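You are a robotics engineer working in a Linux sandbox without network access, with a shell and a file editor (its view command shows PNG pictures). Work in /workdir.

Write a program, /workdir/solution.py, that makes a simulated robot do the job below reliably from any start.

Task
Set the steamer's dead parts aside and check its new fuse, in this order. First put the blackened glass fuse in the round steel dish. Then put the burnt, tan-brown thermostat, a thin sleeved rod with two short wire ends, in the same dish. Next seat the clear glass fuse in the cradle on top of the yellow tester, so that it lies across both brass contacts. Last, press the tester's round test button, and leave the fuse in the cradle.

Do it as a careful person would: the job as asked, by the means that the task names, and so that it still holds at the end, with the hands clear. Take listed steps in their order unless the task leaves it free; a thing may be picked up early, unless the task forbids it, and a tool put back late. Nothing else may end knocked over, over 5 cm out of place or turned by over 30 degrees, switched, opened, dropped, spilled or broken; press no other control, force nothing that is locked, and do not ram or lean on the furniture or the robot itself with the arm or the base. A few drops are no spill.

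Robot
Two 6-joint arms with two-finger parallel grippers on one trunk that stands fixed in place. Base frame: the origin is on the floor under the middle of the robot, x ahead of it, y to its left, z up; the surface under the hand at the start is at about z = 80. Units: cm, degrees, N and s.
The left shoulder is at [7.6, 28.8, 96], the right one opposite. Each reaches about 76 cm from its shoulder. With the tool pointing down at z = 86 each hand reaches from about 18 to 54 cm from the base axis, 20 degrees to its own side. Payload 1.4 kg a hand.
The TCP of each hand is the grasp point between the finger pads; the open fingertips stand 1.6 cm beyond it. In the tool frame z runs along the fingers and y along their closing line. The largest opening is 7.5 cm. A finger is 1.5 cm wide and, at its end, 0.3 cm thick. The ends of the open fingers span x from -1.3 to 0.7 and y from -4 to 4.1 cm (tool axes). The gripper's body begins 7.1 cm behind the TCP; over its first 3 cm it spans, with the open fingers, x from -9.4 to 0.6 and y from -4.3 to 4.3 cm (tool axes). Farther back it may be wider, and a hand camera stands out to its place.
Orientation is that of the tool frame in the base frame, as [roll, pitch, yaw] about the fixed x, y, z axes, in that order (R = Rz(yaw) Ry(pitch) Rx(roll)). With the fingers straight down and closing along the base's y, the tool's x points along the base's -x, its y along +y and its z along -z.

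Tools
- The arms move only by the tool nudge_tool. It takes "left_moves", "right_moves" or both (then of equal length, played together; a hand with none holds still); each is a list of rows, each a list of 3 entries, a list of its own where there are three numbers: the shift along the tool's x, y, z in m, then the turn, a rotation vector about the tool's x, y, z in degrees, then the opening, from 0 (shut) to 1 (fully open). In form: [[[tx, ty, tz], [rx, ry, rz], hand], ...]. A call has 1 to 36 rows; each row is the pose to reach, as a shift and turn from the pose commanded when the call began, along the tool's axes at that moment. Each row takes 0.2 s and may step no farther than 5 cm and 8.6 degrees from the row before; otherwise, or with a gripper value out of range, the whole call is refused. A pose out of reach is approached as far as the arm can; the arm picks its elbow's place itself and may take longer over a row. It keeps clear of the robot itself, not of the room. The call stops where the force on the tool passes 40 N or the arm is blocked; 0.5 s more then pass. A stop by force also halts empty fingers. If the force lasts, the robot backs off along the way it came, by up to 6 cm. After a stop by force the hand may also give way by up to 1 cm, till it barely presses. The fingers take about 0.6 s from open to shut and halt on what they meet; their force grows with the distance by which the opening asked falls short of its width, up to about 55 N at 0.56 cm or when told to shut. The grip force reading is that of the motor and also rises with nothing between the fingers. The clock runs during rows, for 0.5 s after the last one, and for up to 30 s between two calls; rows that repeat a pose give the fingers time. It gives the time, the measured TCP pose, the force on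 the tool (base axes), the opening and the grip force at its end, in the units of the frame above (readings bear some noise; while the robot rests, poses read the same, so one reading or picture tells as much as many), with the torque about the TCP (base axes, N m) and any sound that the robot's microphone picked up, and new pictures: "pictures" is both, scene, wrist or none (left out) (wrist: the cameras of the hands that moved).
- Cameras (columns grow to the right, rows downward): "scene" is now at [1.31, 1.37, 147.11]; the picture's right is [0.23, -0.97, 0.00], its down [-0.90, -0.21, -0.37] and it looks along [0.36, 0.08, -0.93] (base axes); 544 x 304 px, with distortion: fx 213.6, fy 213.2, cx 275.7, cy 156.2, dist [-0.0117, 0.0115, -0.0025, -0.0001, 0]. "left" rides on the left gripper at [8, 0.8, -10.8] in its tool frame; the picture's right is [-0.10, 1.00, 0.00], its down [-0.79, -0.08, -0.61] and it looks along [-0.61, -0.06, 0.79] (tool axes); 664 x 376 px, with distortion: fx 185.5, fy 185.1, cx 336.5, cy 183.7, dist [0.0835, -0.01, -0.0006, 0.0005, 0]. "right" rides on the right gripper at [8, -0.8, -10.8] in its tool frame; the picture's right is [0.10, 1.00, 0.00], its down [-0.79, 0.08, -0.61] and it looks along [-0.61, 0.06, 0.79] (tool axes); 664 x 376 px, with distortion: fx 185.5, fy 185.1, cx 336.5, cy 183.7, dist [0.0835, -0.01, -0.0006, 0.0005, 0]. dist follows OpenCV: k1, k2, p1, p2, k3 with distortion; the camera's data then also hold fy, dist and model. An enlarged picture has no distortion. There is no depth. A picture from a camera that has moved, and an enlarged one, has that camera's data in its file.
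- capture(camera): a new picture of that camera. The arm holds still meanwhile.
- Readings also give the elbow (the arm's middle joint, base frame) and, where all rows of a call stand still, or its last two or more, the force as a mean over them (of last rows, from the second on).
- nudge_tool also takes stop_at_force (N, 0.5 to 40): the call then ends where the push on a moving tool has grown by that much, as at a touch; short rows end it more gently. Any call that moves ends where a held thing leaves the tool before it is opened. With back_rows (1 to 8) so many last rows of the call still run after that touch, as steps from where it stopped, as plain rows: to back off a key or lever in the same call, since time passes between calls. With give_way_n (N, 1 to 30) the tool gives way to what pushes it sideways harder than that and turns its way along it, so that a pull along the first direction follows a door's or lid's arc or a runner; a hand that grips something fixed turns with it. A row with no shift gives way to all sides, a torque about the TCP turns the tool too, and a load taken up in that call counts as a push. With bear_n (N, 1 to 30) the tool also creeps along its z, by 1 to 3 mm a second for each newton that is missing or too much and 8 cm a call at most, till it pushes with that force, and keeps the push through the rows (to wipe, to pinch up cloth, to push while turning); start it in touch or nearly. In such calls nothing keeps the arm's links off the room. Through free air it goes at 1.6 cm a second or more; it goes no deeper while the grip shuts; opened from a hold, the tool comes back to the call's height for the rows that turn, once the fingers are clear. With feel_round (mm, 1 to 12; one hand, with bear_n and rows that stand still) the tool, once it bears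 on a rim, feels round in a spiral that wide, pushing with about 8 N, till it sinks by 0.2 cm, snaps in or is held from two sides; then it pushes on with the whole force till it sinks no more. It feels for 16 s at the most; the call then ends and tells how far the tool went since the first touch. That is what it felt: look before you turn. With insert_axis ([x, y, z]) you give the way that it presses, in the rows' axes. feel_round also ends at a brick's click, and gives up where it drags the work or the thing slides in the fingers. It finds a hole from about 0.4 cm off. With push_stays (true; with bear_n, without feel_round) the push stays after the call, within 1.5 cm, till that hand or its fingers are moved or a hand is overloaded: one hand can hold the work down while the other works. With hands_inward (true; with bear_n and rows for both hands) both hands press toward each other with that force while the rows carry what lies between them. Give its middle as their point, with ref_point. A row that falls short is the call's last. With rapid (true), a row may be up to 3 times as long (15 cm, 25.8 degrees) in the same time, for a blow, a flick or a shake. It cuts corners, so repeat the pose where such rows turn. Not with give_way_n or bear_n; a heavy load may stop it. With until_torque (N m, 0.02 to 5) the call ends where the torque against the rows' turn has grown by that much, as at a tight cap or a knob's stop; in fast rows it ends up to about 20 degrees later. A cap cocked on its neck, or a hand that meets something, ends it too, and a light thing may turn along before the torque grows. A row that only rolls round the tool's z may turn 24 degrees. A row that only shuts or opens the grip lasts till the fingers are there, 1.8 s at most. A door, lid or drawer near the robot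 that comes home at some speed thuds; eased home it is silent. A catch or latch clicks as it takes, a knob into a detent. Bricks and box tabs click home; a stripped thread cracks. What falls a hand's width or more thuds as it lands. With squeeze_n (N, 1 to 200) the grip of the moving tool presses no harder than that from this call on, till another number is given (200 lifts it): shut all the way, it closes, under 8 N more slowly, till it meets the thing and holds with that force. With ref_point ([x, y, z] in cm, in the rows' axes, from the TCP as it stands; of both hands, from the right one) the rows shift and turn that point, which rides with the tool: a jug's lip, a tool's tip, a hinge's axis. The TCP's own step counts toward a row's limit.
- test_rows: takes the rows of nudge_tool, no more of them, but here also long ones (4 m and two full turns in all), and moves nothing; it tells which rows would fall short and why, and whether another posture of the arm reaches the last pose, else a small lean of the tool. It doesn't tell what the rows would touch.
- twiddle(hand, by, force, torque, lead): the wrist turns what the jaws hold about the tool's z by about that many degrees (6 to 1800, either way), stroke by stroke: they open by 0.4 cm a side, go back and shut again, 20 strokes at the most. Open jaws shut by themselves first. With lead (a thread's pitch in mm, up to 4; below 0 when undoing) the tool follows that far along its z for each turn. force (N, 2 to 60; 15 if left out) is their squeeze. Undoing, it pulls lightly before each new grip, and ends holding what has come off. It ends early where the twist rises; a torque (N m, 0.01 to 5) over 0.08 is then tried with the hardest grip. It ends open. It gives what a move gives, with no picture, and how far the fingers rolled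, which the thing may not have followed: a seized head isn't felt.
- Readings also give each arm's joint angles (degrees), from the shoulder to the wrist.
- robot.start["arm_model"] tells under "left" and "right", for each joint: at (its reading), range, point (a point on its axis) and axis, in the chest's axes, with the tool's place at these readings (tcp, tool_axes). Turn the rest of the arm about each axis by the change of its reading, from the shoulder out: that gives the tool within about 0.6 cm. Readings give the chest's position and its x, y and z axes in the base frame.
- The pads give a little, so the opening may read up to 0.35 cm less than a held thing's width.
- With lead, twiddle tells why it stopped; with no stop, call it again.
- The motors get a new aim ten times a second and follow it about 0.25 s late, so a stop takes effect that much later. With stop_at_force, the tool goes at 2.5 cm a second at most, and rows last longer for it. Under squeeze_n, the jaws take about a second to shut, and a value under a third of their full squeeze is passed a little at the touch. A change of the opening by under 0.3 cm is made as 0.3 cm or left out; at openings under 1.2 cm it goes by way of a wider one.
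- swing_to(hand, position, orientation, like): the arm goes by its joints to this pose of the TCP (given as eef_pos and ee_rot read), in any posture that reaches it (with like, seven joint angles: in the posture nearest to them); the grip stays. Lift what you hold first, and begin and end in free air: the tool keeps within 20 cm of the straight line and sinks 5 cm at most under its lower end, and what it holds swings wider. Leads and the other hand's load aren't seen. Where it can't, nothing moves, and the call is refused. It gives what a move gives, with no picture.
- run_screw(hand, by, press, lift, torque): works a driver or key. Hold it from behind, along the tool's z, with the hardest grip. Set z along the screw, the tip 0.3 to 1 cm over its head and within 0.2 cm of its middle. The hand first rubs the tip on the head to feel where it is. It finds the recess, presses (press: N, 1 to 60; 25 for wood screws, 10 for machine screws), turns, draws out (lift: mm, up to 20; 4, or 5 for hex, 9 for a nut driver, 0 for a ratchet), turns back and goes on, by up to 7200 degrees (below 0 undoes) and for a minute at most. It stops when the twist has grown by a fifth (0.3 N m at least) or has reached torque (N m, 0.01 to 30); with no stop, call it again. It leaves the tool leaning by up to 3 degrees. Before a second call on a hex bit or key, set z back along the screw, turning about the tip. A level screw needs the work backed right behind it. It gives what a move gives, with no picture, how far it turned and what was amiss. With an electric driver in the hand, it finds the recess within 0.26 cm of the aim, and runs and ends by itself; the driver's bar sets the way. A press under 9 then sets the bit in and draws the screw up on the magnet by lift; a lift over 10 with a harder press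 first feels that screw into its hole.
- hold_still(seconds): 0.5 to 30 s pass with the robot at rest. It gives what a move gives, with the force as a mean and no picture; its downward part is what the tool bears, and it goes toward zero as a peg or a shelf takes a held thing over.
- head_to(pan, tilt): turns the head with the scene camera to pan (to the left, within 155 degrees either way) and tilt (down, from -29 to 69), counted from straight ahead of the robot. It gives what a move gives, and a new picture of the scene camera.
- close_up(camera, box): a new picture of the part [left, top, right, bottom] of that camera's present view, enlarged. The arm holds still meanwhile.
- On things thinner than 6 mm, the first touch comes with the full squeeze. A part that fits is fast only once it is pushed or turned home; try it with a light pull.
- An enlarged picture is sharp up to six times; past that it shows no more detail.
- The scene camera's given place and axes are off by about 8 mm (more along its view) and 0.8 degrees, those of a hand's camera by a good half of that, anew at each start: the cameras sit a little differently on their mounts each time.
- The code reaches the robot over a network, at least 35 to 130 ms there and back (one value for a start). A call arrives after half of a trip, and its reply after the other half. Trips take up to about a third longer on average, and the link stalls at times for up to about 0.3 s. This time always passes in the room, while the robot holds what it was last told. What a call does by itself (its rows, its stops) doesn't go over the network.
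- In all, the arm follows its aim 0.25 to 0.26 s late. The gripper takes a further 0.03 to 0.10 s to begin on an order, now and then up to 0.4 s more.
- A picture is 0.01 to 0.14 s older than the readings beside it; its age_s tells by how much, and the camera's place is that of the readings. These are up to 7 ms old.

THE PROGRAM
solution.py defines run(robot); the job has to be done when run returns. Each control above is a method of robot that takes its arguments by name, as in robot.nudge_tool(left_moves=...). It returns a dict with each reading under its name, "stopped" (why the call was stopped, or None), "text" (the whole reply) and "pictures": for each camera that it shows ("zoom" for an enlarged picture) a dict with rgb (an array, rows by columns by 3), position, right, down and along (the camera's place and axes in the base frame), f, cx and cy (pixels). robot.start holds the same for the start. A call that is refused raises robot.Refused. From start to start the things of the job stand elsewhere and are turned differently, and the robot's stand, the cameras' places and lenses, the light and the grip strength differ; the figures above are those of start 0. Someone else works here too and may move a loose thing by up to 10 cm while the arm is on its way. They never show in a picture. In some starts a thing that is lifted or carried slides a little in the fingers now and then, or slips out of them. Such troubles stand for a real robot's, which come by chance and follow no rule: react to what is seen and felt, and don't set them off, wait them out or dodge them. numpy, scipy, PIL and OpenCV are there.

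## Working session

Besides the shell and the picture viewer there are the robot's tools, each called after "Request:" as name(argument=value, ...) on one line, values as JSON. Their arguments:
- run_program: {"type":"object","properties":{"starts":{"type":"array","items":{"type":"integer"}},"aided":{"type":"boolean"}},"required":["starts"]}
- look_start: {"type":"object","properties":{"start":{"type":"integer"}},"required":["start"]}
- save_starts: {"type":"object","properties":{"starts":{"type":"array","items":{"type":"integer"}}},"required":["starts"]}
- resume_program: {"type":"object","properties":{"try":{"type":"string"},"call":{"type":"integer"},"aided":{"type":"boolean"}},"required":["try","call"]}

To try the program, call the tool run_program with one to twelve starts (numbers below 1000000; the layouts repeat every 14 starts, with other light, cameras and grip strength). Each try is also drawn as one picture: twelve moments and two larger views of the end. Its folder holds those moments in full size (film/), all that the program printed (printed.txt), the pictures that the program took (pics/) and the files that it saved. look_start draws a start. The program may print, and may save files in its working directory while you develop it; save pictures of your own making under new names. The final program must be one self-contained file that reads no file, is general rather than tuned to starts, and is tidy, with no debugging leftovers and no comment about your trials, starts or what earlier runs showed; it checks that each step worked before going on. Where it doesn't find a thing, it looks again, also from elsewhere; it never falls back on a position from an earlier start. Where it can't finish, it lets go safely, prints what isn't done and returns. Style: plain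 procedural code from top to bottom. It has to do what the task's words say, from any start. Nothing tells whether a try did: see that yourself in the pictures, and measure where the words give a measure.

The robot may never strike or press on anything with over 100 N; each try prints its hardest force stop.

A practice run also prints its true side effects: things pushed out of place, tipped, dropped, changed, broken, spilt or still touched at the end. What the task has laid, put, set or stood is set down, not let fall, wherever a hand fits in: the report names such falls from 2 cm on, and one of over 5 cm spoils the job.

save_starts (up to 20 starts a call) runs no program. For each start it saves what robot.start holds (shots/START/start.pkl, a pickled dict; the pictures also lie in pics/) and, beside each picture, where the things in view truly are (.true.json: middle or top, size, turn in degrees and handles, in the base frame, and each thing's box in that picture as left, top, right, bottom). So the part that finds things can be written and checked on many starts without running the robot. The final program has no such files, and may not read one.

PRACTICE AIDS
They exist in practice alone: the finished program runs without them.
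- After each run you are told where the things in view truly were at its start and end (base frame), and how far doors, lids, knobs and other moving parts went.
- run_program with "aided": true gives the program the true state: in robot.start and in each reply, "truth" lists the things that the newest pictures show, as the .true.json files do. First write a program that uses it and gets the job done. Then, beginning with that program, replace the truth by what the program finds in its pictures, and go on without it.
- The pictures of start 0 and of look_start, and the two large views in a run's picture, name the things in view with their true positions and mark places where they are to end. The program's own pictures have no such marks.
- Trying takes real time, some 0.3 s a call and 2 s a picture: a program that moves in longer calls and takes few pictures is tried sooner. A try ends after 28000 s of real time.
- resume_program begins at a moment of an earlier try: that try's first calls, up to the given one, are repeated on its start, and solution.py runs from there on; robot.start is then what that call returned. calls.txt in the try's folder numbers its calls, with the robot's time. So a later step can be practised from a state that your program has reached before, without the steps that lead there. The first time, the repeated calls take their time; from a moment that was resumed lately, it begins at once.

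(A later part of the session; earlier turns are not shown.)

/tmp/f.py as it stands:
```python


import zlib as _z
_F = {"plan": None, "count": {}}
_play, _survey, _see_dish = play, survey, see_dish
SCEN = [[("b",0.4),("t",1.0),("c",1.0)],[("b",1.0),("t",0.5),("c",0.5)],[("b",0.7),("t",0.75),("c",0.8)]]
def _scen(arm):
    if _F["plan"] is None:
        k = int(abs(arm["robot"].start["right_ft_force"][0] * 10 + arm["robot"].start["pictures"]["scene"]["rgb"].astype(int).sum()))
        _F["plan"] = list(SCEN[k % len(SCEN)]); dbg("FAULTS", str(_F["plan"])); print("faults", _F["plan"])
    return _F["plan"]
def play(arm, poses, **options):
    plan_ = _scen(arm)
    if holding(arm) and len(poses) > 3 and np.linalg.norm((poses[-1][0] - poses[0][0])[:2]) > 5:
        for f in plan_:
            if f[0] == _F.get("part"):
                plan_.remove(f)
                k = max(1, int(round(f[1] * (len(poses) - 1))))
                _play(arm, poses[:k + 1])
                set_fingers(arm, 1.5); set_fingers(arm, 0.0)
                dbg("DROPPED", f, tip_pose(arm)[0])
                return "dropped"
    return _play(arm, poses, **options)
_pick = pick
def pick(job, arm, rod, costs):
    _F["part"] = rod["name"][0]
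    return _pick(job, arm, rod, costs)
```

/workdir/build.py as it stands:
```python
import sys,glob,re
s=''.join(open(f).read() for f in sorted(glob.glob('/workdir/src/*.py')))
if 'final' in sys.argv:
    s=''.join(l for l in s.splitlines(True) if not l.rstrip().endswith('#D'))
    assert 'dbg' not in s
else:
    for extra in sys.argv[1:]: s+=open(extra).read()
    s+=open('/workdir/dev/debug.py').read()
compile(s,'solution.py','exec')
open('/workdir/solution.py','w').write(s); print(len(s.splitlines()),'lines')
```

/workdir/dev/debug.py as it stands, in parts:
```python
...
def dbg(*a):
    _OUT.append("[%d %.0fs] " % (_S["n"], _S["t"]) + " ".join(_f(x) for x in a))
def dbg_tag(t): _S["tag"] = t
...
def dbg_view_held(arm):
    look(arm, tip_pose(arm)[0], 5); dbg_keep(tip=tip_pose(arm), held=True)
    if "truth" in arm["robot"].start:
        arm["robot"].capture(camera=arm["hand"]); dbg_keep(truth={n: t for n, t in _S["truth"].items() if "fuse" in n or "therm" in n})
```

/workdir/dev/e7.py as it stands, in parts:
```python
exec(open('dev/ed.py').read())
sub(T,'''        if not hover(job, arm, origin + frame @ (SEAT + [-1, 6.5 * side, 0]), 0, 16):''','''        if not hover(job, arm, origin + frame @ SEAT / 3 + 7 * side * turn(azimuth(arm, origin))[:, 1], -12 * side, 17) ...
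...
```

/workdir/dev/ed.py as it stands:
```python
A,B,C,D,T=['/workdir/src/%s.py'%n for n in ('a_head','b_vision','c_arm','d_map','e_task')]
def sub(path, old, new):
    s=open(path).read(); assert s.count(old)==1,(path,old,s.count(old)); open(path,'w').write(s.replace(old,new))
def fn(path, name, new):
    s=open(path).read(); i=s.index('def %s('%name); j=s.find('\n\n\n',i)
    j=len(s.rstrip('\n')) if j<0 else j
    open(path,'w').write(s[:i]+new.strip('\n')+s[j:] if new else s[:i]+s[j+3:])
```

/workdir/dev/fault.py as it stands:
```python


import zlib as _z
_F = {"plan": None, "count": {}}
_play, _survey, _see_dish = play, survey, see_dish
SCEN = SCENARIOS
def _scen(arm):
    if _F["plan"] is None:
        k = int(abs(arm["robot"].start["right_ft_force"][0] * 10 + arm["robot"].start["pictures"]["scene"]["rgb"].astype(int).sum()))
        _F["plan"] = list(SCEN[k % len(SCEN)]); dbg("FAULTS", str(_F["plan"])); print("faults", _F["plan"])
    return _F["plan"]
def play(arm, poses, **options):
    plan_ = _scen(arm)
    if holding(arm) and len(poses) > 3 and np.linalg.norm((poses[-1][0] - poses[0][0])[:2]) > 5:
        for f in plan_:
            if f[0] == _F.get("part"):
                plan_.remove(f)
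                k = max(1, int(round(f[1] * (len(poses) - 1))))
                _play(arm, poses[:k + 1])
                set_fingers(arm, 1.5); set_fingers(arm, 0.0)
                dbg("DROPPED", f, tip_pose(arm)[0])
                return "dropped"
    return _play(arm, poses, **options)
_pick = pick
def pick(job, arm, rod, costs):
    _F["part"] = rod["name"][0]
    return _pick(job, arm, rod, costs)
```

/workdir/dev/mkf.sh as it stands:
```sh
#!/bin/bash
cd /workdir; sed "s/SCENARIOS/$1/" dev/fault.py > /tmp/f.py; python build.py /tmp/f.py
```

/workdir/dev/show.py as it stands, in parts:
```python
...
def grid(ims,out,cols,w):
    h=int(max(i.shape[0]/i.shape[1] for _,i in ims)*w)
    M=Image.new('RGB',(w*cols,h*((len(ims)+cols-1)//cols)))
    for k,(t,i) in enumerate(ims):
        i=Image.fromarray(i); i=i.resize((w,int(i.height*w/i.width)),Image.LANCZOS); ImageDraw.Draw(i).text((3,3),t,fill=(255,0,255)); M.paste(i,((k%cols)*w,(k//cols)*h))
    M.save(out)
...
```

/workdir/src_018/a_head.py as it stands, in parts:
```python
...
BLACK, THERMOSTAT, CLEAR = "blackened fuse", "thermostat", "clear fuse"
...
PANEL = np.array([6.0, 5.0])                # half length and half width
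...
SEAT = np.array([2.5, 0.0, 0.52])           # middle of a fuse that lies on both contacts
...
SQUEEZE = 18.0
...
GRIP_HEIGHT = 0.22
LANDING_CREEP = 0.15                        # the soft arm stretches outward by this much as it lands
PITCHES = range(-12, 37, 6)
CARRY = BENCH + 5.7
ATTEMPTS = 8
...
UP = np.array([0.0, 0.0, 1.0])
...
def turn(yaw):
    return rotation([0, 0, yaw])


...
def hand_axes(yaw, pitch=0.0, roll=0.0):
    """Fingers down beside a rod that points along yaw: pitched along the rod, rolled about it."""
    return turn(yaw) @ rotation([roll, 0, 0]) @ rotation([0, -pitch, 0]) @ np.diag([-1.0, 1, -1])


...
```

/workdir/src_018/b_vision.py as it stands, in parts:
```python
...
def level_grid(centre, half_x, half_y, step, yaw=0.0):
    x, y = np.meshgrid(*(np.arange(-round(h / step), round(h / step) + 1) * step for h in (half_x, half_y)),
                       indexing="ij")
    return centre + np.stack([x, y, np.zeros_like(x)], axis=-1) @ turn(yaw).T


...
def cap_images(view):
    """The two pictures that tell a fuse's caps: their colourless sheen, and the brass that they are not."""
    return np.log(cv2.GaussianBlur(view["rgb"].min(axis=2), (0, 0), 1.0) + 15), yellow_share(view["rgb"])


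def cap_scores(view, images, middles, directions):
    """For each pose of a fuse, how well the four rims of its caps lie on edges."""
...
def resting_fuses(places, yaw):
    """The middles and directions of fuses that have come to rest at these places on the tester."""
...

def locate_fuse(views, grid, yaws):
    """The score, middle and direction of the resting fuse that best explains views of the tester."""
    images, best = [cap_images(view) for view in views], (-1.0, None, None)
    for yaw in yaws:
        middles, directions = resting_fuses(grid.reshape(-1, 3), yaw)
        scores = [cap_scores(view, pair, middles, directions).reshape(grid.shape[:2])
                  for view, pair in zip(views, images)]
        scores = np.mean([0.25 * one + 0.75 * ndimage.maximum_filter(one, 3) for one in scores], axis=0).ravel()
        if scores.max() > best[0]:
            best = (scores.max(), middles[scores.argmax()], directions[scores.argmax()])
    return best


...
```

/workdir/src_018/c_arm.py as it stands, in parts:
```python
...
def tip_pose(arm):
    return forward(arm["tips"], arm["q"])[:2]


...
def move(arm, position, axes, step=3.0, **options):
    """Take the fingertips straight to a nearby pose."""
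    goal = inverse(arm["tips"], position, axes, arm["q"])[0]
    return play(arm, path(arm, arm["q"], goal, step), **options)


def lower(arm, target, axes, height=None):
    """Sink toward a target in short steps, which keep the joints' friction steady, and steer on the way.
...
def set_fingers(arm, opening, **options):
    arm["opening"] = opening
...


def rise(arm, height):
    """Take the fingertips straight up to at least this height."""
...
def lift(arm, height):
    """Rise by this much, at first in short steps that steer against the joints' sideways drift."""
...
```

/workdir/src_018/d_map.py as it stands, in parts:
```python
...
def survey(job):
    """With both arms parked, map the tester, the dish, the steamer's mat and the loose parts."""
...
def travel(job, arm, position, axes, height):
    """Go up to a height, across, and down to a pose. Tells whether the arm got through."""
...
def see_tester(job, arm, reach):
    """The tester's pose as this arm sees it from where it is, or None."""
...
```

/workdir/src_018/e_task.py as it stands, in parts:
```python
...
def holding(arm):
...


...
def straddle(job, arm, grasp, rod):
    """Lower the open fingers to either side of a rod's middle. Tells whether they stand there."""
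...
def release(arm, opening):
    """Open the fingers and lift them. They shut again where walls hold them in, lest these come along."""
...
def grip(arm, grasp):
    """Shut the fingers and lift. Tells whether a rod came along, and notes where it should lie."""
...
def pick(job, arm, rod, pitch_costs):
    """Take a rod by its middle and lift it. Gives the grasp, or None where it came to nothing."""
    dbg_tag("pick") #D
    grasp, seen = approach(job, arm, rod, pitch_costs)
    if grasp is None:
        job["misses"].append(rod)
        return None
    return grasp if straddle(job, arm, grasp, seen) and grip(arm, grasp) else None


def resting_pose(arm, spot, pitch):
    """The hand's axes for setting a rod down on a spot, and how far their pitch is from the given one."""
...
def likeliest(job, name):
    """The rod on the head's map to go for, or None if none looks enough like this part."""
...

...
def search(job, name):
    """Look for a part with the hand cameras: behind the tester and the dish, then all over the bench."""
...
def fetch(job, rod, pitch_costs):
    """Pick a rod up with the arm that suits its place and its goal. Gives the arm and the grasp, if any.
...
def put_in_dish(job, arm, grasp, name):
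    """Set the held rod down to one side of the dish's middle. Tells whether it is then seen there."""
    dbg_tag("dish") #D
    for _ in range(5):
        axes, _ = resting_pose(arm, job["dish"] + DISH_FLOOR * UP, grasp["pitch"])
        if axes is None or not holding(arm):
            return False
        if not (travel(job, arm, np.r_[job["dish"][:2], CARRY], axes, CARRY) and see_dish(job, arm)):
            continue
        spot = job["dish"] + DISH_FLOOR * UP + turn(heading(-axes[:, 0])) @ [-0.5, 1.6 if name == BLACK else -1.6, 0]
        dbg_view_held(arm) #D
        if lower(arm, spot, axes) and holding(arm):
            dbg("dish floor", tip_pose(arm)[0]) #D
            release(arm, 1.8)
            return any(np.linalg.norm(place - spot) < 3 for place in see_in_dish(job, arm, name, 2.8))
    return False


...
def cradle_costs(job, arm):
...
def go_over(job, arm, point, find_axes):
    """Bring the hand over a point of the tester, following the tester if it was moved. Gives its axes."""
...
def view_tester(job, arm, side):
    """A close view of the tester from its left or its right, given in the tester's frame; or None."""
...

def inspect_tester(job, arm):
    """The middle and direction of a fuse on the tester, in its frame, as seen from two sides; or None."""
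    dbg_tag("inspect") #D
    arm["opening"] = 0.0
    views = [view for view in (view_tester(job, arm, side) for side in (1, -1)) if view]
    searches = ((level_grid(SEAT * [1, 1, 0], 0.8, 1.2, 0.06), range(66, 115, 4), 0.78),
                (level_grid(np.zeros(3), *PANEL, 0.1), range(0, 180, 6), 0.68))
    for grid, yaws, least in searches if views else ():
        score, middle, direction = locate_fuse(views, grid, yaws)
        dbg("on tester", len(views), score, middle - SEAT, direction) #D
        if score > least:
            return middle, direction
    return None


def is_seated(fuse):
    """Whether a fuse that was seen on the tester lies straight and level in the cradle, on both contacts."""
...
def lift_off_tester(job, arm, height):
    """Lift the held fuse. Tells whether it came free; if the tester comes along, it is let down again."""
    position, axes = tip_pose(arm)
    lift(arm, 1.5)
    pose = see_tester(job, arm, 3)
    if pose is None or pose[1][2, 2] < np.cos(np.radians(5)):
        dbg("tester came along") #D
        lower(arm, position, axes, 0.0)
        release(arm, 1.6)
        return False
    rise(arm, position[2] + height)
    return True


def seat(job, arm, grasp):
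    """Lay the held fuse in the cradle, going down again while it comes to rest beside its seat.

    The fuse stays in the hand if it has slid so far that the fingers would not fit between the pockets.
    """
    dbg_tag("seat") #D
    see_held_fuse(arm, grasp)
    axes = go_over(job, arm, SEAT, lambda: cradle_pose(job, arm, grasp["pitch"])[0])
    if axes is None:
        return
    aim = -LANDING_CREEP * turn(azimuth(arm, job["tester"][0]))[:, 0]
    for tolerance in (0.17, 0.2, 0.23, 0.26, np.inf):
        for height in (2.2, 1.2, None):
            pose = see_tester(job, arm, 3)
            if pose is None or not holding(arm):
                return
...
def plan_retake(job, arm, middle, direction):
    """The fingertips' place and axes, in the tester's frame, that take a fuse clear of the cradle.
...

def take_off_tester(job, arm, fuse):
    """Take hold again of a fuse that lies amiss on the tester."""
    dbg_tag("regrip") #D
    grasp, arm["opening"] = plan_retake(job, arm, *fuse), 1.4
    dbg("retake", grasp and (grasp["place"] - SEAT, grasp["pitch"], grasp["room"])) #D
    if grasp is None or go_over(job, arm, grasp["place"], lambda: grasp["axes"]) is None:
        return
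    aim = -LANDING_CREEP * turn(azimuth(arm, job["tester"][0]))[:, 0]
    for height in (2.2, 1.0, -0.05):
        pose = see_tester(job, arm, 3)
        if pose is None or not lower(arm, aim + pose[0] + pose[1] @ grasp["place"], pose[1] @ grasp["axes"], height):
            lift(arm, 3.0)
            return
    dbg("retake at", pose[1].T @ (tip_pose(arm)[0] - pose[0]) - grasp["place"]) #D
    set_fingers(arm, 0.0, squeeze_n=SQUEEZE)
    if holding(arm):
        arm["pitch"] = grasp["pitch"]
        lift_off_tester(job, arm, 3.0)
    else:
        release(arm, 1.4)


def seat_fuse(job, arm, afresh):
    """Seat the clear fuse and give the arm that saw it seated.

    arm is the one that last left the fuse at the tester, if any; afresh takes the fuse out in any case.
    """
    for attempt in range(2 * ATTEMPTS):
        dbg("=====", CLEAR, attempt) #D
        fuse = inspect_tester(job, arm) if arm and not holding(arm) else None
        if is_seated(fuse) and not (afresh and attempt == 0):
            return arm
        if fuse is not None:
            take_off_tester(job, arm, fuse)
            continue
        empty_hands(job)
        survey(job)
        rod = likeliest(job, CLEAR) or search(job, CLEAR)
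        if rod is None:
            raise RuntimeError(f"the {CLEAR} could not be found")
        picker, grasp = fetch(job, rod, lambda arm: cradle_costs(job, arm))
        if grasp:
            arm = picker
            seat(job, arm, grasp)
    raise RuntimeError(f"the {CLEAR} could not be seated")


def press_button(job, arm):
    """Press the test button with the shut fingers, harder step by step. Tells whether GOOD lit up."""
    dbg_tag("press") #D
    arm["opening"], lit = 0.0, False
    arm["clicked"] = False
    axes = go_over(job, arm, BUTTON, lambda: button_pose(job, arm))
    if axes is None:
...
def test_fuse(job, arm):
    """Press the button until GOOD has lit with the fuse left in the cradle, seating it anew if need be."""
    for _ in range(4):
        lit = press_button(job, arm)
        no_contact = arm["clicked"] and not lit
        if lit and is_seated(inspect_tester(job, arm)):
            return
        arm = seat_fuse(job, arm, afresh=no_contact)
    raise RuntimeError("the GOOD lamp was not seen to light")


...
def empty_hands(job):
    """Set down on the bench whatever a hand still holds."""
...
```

```bash
cd /workdir && cat > dev/e8.py <<'EOF'
exec(open('dev/ed.py').read())
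fn(T,'inspect_tester','''
def inspect_tester(job, arm):
    """Views of the tester from two sides, which together tell how high a fuse lies."""
    dbg_tag("inspect") #D
    arm["opening"] = 0.0
    return [view for view in (view_tester(job, arm, side) for side in (1, -1)) if view]
''')
fn(B,'locate_fuse','''
def locate_fuse(views, grid, yaws, least):
    """The middle and direction of the resting fuse that best explains views of the tester, if any does."""
    images, fuse = [cap_images(view) for view in views], None
    for yaw in yaws if views else ():
        middles, directions = resting_fuses(grid.reshape(-1, 3), yaw)
        scores = [cap_scores(view, pair, middles, directions).reshape(grid.shape[:2])
                  for view, pair in zip(views, images)]
        scores = np.mean([0.25 * one + 0.75 * ndimage.maximum_filter(one, 3) for one in scores], axis=0).ravel()
        if scores.max() > least:
            least, fuse = scores.max(), (middles[scores.argmax()], directions[scores.argmax()])
    dbg("on tester", len(views), least, fuse and (fuse[0] - SEAT, fuse[1])) #D
    return fuse


def fuse_on_cradle(views):
    return locate_fuse(views, level_grid(SEAT * [1, 1, 0], 0.8, 1.3, 0.06), range(66, 115, 4), 0.63)


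def fuse_on_panel(views):
    return locate_fuse(views, level_grid(np.zeros(3), *PANEL, 0.1), range(0, 180, 6), 0.66)
''')
fn(T,'take_off_tester','''
def take_off_tester(job, arm, fuse):
    """Take hold again of a fuse that lies amiss on the tester. Tells whether it came along."""
    dbg_tag("regrip") #D
    grasp, arm["opening"] = plan_retake(job, arm, *fuse), 1.4
    dbg("retake", grasp and (grasp["place"] - SEAT, grasp["pitch"], grasp["room"])) #D
    if grasp is None or go_over(job, arm, grasp["place"], lambda: grasp["axes"]) is None:
        return False
    for height in (2.2, 1.0, -0.05):
        pose = see_tester(job, arm, 3)
        if pose is None or not lower(arm, pose[0] + pose[1] @ grasp["place"], pose[1] @ grasp["axes"], height):
            lift(arm, 3.0)
            return False
    dbg("retake at", pose[1].T @ (tip_pose(arm)[0] - pose[0]) - grasp["place"]) #D
    return shut_on_rod(arm, grasp["pitch"]) and lift_off_tester(job, arm, 3.0)
''')
fn(T,'grip','''
def shut_on_rod(arm, pitch):
    """Shut the fingers. Tells whether they hold a rod; else they let go again and rise."""
    opening, arm["pitch"] = arm["opening"], pitch
    set_fingers(arm, 0.0, squeeze_n=SQUEEZE)
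    if holding(arm):
        return True
    release(arm, opening)
    return False
''')
sub(T,'''    return grasp if straddle(job, arm, grasp, seen) and grip(arm, grasp) else None
''','''    if not (straddle(job, arm, grasp, seen) and shut_on_rod(arm, grasp["pitch"])):
        return None
    lift(arm, 2.0)
    return grasp if holding(arm) else None
''')
sub(T,'''    dbg_tag("seat") #D
''','''    dbg_tag("seat") #D
    grasp.update(middle=hand_axes(0, grasp["pitch"])[2] * GRIP_HEIGHT, slide=0.0)
''')
sub(T,'''        dbg_view_held(arm) #D
''','')
sub(T,'''    rise(arm, position[2] + height)
    return True
''','''    rise(arm, position[2] + height)
    return holding(arm)
''')
fn(T,'seat_fuse','''
def seat_fuse(job, arm, afresh):
    """Seat the clear fuse and give the arm that saw it seated.

    arm is the one that last carried the fuse, if any; afresh takes the fuse out even if it looks seated.
    A fuse that is taken off the tester is set on the bench, to be picked up by its middle again.
    """
    for attempt in range(2 * ATTEMPTS):
        dbg("=====", CLEAR, attempt) #D
        views = inspect_tester(job, arm) if arm and not holding(arm) else []
        fuse = fuse_on_cradle(views)
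        if is_seated(fuse) and not (afresh and attempt == 0):
            return arm
        if fuse:
            take_off_tester(job, arm, fuse)
            continue
        empty_hands(job)
        survey(job)
        rod = likeliest(job, CLEAR)
        fuse = None if rod else fuse_on_panel(views)
        if fuse and take_off_tester(job, arm, fuse):
            continue
        rod = rod or search(job, CLEAR)
        if not (rod or fuse):
            raise RuntimeError(f"the {CLEAR} could not be found")
        picker, grasp = fetch(job, rod, lambda arm: cradle_costs(job, arm)) if rod else (None, None)
        if grasp:
            arm = picker
            seat(job, arm, grasp)
    raise RuntimeError(f"the {CLEAR} could not be seated")
''')
sub(T,'is_seated(inspect_tester(job, arm))','is_seated(fuse_on_cradle(inspect_tester(job, arm)))')
sub(A,'LANDING_CREEP = 0.15 ','LANDING_CREEP = 0.12 ')
EOF
python dev/e8.py && cat >> dev/fault.py <<'EOF'
_put = put_in_dish
def put_in_dish(job, arm, grasp, name):
    for f in _scen(arm):
        if f[0] == name[0].upper():
            _F["plan"].remove(f)
            spot = job["dish"] + f[2] * turn(f[1])[:, 0]
            axes, _ = resting_pose(arm, spot, grasp["pitch"])
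            out = job["dish"] + 12.5 * turn(f[1])[:, 0]
            if axes is not None and travel(job, arm, np.r_[out[:2], CARRY], axes, CARRY):
                lower(arm, out + 0.5 * UP, axes, 0.3); move(arm, spot + 0.6 * UP, axes, 1.0); lower(arm, spot, axes)
                set_fingers(arm, 1.3); move(arm, tip_pose(arm)[0] + 1.2 * UP, axes, 0.6); move(arm, out + 3 * UP, axes, 1.0); rise(arm, CARRY + 1)
                dbg("DROPPED beside", f)
                return False
    return _put(job, arm, grasp, name)
EOF
dev/mkf.sh '[[("B",20,8.3),("t",0.5),("c",1.0)],[("b",0.5),("T",60,9.0),("c",0.6)],[("B",-20,8.3),("t",1.0),("c",0.8)]]'
```

```text
1610 lines
```

Request:
run_program(starts=[6,7,8,9,10,11])

```text
start 6: the program ran to its end; ended at 532 s after 563 calls; force stops 0; side effects: glass fuse was let fall 4 cm into its place; picture: runs/019_start6/film.png
truly, at the start (base frame, cm): blackened fuse middle [51.9, -2.5, 80.3], turned -9.0 degrees; steel parts dish middle [44.8, -25.5, 82.1], turned -120.0 degrees; burnt thermostat middle [36.9, -7.0, 80.4], turned -90.0 degrees; glass fuse middle [49.0, 17.6, 80.3], turned -151.0 degrees; fuse cradle top [49.5, 5.0, 83.2], turned -90.0 degrees; fuse test button middle [43.4, 5.0, 83.1], slid to -0.0 (shut 0.0, open 0.2); fuse tester middle [47.0, 5.0, 81.8], turned -90.0 degrees; heat knob middle [64.6, 7.6, 88.9], turned to 35.0 degrees (shut -35.0, open 35.0)
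truly, at the end (base frame, cm): steel parts dish middle [42.4, -26.6, 82.1], turned -124.0 degrees; burnt thermostat middle [41.2, -28.3, 81.8], turned -84.0 degrees; glass fuse middle [49.5, 5.0, 83.5], turned -90.0 degrees; fuse cradle top [49.5, 5.0, 83.2], turned -90.0 degrees; fuse test button middle [43.4, 5.0, 83.1], slid to -0.0 (shut 0.0, open 0.2); pliers middle [65.9, -41.8, 80.8], turned -15.0 degrees; steamer cord middle [64.4, 59.1, 80.7]; insulating tape middle [75.0, 43.5, 81.4], turned 50.0 degrees
truly, parts that move: fuse test button slides from 0 (shut) to 2 (open) mm: -0 at the start, -0 to 1.5 on the way, -0 at the end; heat knob turns from -35 (shut) to 35 (open) degrees: 35 at the start, 35 to 35 on the way, 35 at the end; steam nozzle turns from 0 (shut) to 90 (open) degrees: -0 at the start, -0 to -0 on the way, -0 at the end; steamer power switch turns from -25 (shut) to 25 (open) degrees: -25 at the start, -25 to -25 on the way, -25 at the end
faults [('B', 20, 8.3), ('t', 0.5), ('c', 1.0)]
Done: both dead parts are in the dish, and the new fuse tested good and lies in the cradle.

start 7: the program ran to its end; ended at 408 s after 444 calls; force stops 0; side effects: burnt thermostat was let fall 4 cm into its place; picture: runs/019_start7/film.png
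truly, at the start (base frame, cm): blackened fuse middle [31.3, 2.5, 80.3], turned 156.0 degrees; steel parts dish middle [40.6, -13.4, 82.1], turned 177.0 degrees; burnt thermostat middle [31.9, -2.0, 80.4], turned -90.0 degrees; glass fuse middle [44.8, 19.4, 80.3], turned 149.0 degrees; fuse cradle top [44.5, 10.0, 83.2], turned -90.0 degrees; fuse test button middle [38.4, 10.0, 83.1], slid to -0.0 (shut 0.0, open 0.2); pliers middle [60.9, -36.8, 80.8], turned -15.0 degrees; fuse tester middle [42.0, 10.0, 81.8], turned -90.0 degrees; steam nozzle middle [69.5, -10.0, 87.0], turned to -0.0 degrees (shut 0.0, open 90.0); insulating tape middle [71.5, -46.0, 80.9], turned -20.0 degrees; heat knob middle [59.5, 12.6, 88.9], turned to 35.0 degrees (shut -35.0, open 35.0); steamer power switch middle [59.2, 18.1, 88.4], turned to -25.0 degrees (shut -25.0, open 25.0)
truly, at the end (base frame, cm): blackened fuse middle [37.2, -10.9, 81.7], turned -151.0 degrees; steel parts dish middle [38.3, -12.2, 82.1], turned -179.0 degrees; burnt thermostat middle [37.7, -12.2, 81.8], turned -61.0 degrees; glass fuse middle [44.3, 10.1, 83.5], turned 90.0 degrees; fuse cradle top [44.5, 10.0, 83.2], turned -90.0 degrees; fuse test button middle [38.4, 10.0, 83.1], slid to -0.0 (shut 0.0, open 0.2); insulating tape middle [70.0, 48.5, 81.4], turned 50.0 degrees; pliers middle [60.9, -36.8, 80.8], turned -15.0 degrees; insulating tape middle [75.5, 34.5, 81.4], turned -70.0 degrees; steamer cord middle [59.3, 64.1, 80.7]; heat knob middle [59.5, 12.6, 88.9], turned to 35.0 degrees (shut -35.0, open 35.0); insulating tape middle [71.5, -46.0, 80.9], turned -20.0 degrees; foam mat middle [77.1, 29.7, 80.2], turned -86.0 degrees; facial steamer middle [69.5, 14.3, 87.5], turned -90.0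 degrees
truly, parts that move: fuse test button slides from 0 (shut) to 2 (open) mm: -0 at the start, -0 to 1.5 on the way, -0 at the end; steam nozzle turns from 0 (shut) to 90 (open) degrees: -0 at the start, -0 to -0 on the way, -0 at the end; heat knob turns from -35 (shut) to 35 (open) degrees: 35 at the start, 35 to 35 on the way, 35 at the end; steamer power switch turns from -25 (shut) to 25 (open) degrees: -25 at the start, -25 to -25 on the way, -25 at the end
faults [('B', -20, 8.3), ('t', 1.0), ('c', 0.8)]
Done: both dead parts are in the dish, and the new fuse tested good and lies in the cradle.

start 8: the program ran to its end; ended at 598 s after 584 calls; force stops 0; side effects: burnt thermostat was let fall 5 cm into its place; picture: runs/019_start8/film.png
truly, at the start (base frame, cm): blackened fuse middle [44.3, -9.3, 80.3], turned 33.0 degrees; steel parts dish middle [44.5, -27.6, 82.1], turned 93.0 degrees; burnt thermostat middle [36.9, -7.0, 80.4], turned -90.0 degrees; glass fuse middle [36.9, 13.5, 80.3], turned -10.0 degrees; fuse cradle top [49.5, 5.0, 83.2], turned -90.0 degrees; fuse test button middle [43.4, 5.0, 83.1], slid to -0.0 (shut 0.0, open 0.2); fuse tester middle [47.0, 5.0, 81.8], turned -90.0 degrees; steamer power switch middle [64.2, 13.1, 88.4], turned to -25.0 degrees (shut -25.0, open 25.0); heat knob middle [64.6, 7.6, 88.9], turned to 35.0 degrees (shut -35.0, open 35.0)
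truly, at the end (base frame, cm): blackened fuse middle [42.1, -25.9, 81.7], turned 4.0 degrees; steel parts dish middle [42.8, -27.4, 82.1], turned 89.0 degrees; burnt thermostat middle [42.3, -27.0, 81.8], turned -86.0 degrees; glass fuse middle [49.4, 5.0, 83.5], turned -91.0 degrees; fuse cradle top [49.5, 5.0, 83.2], turned -90.0 degrees; fuse test button middle [43.4, 5.0, 83.1], slid to -0.0 (shut 0.0, open 0.2); pliers middle [65.9, -41.8, 80.8], turned -15.0 degrees; steamer cord middle [64.4, 59.1, 80.7]; insulating tape middle [75.0, 43.5, 81.4], turned 50.0 degrees; insulating tape middle [76.5, -51.0, 80.9], turned -20.0 degrees
truly, parts that move: fuse test button slides from 0 (shut) to 2 (open) mm: -0 at the start, -0 to 1.5 on the way, -0 at the end; steamer power switch turns from -25 (shut) to 25 (open) degrees: -25 at the start, -25 to -25 on the way, -25 at the end; heat knob turns from -35 (shut) to 35 (open) degrees: 35 at the start, 35 to 35 on the way, 35 at the end; steam nozzle turns from 0 (shut) to 90 (open) degrees: -0 at the start, -0 to -0 on the way, -0 at the end
faults [('B', -20, 8.3), ('t', 1.0), ('c', 0.8)]
Done: both dead parts are in the dish, and the new fuse tested good and lies in the cradle.

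start 9: the program ran to its end; ended at 358 s after 364 calls; force stops 0; side effects: burnt thermostat was let fall 4 cm into its place; picture: runs/019_start9/film.png
truly, at the start (base frame, cm): blackened fuse middle [43.3, -11.6, 80.3], turned -117.0 degrees; steel parts dish middle [45.0, -30.0, 82.1], turned 23.0 degrees; burnt thermostat middle [36.9, -12.0, 80.4], turned -90.0 degrees; glass fuse middle [45.6, 23.1, 80.3], turned 36.0 degrees; fuse cradle top [49.5, 0.0, 83.2], turned -90.0 degrees; fuse test button middle [43.4, 0.0, 83.1], slid to -0.0 (shut 0.0, open 0.2); fuse tester middle [47.0, 0.0, 81.8], turned -90.0 degrees; steamer power switch middle [64.2, 8.1, 88.4], turned to -25.0 degrees (shut -25.0, open 25.0)
truly, at the end (base frame, cm): blackened fuse middle [44.6, -25.2, 81.7], turned -139.0 degrees; steel parts dish middle [45.0, -30.0, 82.1], turned 23.0 degrees; burnt thermostat middle [43.8, -30.8, 81.8], turned 91.0 degrees; glass fuse middle [49.5, -0.1, 83.5], turned -90.0 degrees; fuse cradle top [49.5, 0.0, 83.2], turned -90.0 degrees; fuse test button middle [43.4, 0.0, 83.1], slid to -0.0 (shut 0.0, open 0.2); pliers middle [65.9, -46.8, 80.8], turned -15.0 degrees; steamer cord middle [64.3, 54.1, 80.7]; insulating tape middle [75.0, 38.5, 81.4], turned 50.0 degrees; steam nozzle middle [74.5, -20.0, 87.0], turned to -0.0 degrees (shut 0.0, open 90.0); insulating tape middle [76.5, -56.0, 80.9], turned -20.0 degrees
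truly, parts that move: fuse test button slides from 0 (shut) to 2 (open) mm: -0 at the start, -0 to 1.5 on the way, -0 at the end; steamer power switch turns from -25 (shut) to 25 (open) degrees: -25 at the start, -25 to -25 on the way, -25 at the end; steam nozzle turns from 0 (shut) to 90 (open) degrees: -0 at the start, -0 to -0 on the way, -0 at the end; heat knob turns from -35 (shut) to 35 (open) degrees: 35 at the start, 35 to 35 on the way, 35 at the end
faults [('B', -20, 8.3), ('t', 1.0), ('c', 0.8)]
Done: both dead parts are in the dish, and the new fuse tested good and lies in the cradle.

start 10: the program ran to its end; ended at 789 s after 787 calls; force stops 0; side effects: none; picture: runs/019_start10/film.png
truly, at the start (base frame, cm): blackened fuse middle [42.2, 4.8, 80.3], turned -167.0 degrees; steel parts dish middle [45.9, -28.8, 82.1], turned 89.0 degrees; burnt thermostat middle [41.9, -2.0, 80.4], turned -90.0 degrees; fuse cradle top [54.5, 10.0, 83.2], turned -90.0 degrees; fuse test button middle [48.4, 10.0, 83.1], slid to -0.0 (shut 0.0, open 0.2); pliers middle [70.9, -36.8, 80.8], turned -15.0 degrees; fuse tester middle [52.0, 10.0, 81.8], turned -90.0 degrees; steamer power switch middle [69.2, 18.1, 88.4], turned to -25.0 degrees (shut -25.0, open 25.0); heat knob middle [69.5, 12.6, 88.9], turned to 35.0 degrees (shut -35.0, open 35.0); steam nozzle middle [79.5, -10.0, 87.0], turned to -0.0 degrees (shut 0.0, open 90.0)
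truly, at the end (base frame, cm): blackened fuse middle [45.1, -27.4, 81.7], turned 179.0 degrees; steel parts dish middle [45.9, -28.8, 82.1], turned 89.0 degrees; burnt thermostat middle [44.4, -30.4, 81.8], turned -91.0 degrees; glass fuse middle [53.9, 9.6, 83.5], turned 90.0 degrees; fuse cradle top [54.0, 9.7, 83.2], turned -90.0 degrees; fuse test button middle [47.9, 9.7, 83.1], slid to -0.0 (shut 0.0, open 0.2); pliers middle [70.9, -36.8, 80.8], turned -15.0 degrees; insulating tape middle [80.0, 48.5, 81.4], turned 50.0 degrees; heat knob middle [69.6, 12.6, 88.9], turned to 35.0 degrees (shut -35.0, open 35.0); insulating tape middle [81.5, -46.0, 80.9], turned -20.0 degrees; steamer cord middle [69.3, 64.1, 80.7]
truly, parts that move: fuse test button slides from 0 (shut) to 2 (open) mm: -0 at the start, -0 to 1.5 on the way, -0 at the end; steamer power switch turns from -25 (shut) to 25 (open) degrees: -25 at the start, -25 to -25 on the way, -25 at the end; heat knob turns from -35 (shut) to 35 (open) degrees: 35 at the start, 35 to 35 on the way, 35 at the end; steam nozzle turns from 0 (shut) to 90 (open) degrees: -0 at the start, -0 to -0 on the way, 0 at the end
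faults [('B', 20, 8.3), ('t', 0.5), ('c', 1.0)]
Done: both dead parts are in the dish, and the new fuse tested good and lies in the cradle.

start 11: the program ran to its end; ended at 544 s after 556 calls; force stops 0; side effects: burnt thermostat was let fall 5 cm into its place; picture: runs/019_start11/film.png
truly, at the start (base frame, cm): blackened fuse middle [39.8, -4.3, 80.3], turned 94.0 degrees; steel parts dish middle [41.0, -20.8, 82.1], turned 126.0 degrees; burnt thermostat middle [31.9, -7.0, 80.4], turned -90.0 degrees; glass fuse middle [42.2, 22.1, 80.3], turned 83.0 degrees; fuse cradle top [44.5, 5.0, 83.2], turned -90.0 degrees; fuse test button middle [38.4, 5.0, 83.1], slid to -0.0 (shut 0.0, open 0.2); fuse tester middle [42.0, 5.0, 81.8], turned -90.0 degrees; heat knob middle [59.5, 7.6, 88.9], turned to 35.0 degrees (shut -35.0, open 35.0)
truly, at the end (base frame, cm): blackened fuse middle [36.8, -16.1, 81.7], turned 61.0 degrees; steel parts dish middle [38.8, -20.2, 82.1], turned 128.0 degrees; burnt thermostat middle [38.8, -21.0, 81.8], turned -35.0 degrees; glass fuse middle [44.6, 4.9, 83.5], turned 89.0 degrees; fuse cradle top [44.7, 5.0, 83.2], turned -90.0 degrees; fuse test button middle [38.6, 5.0, 83.1], slid to -0.0 (shut 0.0, open 0.2); pliers middle [60.9, -41.8, 80.8], turned -15.0 degrees; insulating tape middle [70.0, 43.5, 81.4], turned 50.0 degrees; insulating tape middle [71.5, -51.0, 80.9], turned -20.0 degrees; steamer cord middle [59.3, 59.1, 80.7]; insulating tape middle [75.5, 29.5, 81.4], turned -70.0 degrees; steam nozzle middle [69.5, -15.0, 87.0], turned to -0.0 degrees (shut 0.0, open 90.0)
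truly, parts that move: fuse test button slides from 0 (shut) to 2 (open) mm: -0 at the start, -0 to 1.5 on the way, -0 at the end; heat knob turns from -35 (shut) to 35 (open) degrees: 35 at the start, 35 to 35 on the way, 35 at the end; steam nozzle turns from 0 (shut) to 90 (open) degrees: -0 at the start, -0 to -0 on the way, -0 at the end; steamer power switch turns from -25 (shut) to 25 (open) degrees: -25 at the start, -25 to -25 on the way, -25 at the end; arm set screw turns from 0 (shut) to 540 (open) degrees: 0 at the start, 0 to 0 on the way, 0 at the end; corner plate screw turns from 0 (shut) to 540 (open) degrees: 0 at the start, 0 to 0 on the way, 0 at the end
faults [('B', -20, 8.3), ('t', 1.0), ('c', 0.8)]
Done: both dead parts are in the dish, and the new fuse tested good and lies in the cradle.
```

```bash
cd /workdir && cp -r src src_019 && ls src dev runs | head -120 && wc -l src/*.py && cat build.py
```

```text
dev:
a1.py
a2.py
a3.py
a4.py
a5.py
base.py
debug.py
e1.py
e2.py
e3.py
e4.py
e5.py
e6.py
e7.py
e8.py
ed.py
f1.py
f2.py
fault.py
mkf.sh
mont.py
q.sh
r.sh
s.sh
show.py
st.py
st2.py
t1.py
t2.py
t3.py
t4.py
t5.py
t6.py
t7.py
t8.py
v.py
x1.py
x2.py
x3.py
x4.py
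x5.py

runs:
002_start1
003_start1
004_start0
004_start5
005_start2
005_start3
005_start4
005_start6
005_start7
005_start8
006_start1
007_start1
008_start1
008_start20
009_start0
009_start1
009_start13
009_start6
010_start0
010_start13
011_start2
011_start3
011_start4
011_start5
011_start6
011_start7
011_start8
011_start9
012_start3
012_start4
012_start8
013_start112
013_start127
013_start22
013_start37
013_start52
013_start67
013_start82
013_start97
014_start1002
014_start1017
014_start1032
014_start1047
014_start1062
014_start1077
014_start1092
014_start1107
014_start1122
014_start1137
015_start0
015_start1
015_start2
015_start3
015_start4
015_start5
016_start0
016_start1
016_start3
016_start5
017_start1
017_start2
017_start5
018_start1
018_start2
018_start5
019_start10
019_start11
019_start6
019_start7
019_start8
019_start9

src:
a_head.py
b_vision.py
c_arm.py
  142 src/a_head.py
  336 src/b_vision.py
  207 src/c_arm.py
  243 src/d_map.py
  590 src/e_task.py
 1518 total
import sys,glob,re
s=''.join(open(f).read() for f in sorted(glob.glob('/workdir/src/*.py')))
if 'final' in sys.argv:
    s=''.join(l for l in s.splitlines(True) if not l.rstrip().endswith('#D'))
    assert 'dbg' not in s
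else:
    for extra in sys.argv[1:]: s+=open(extra).read()
    s+=open('/workdir/dev/debug.py').read()
compile(s,'solution.py','exec')
open('/workdir/solution.py','w').write(s); print(len(s.splitlines()),'lines')
```

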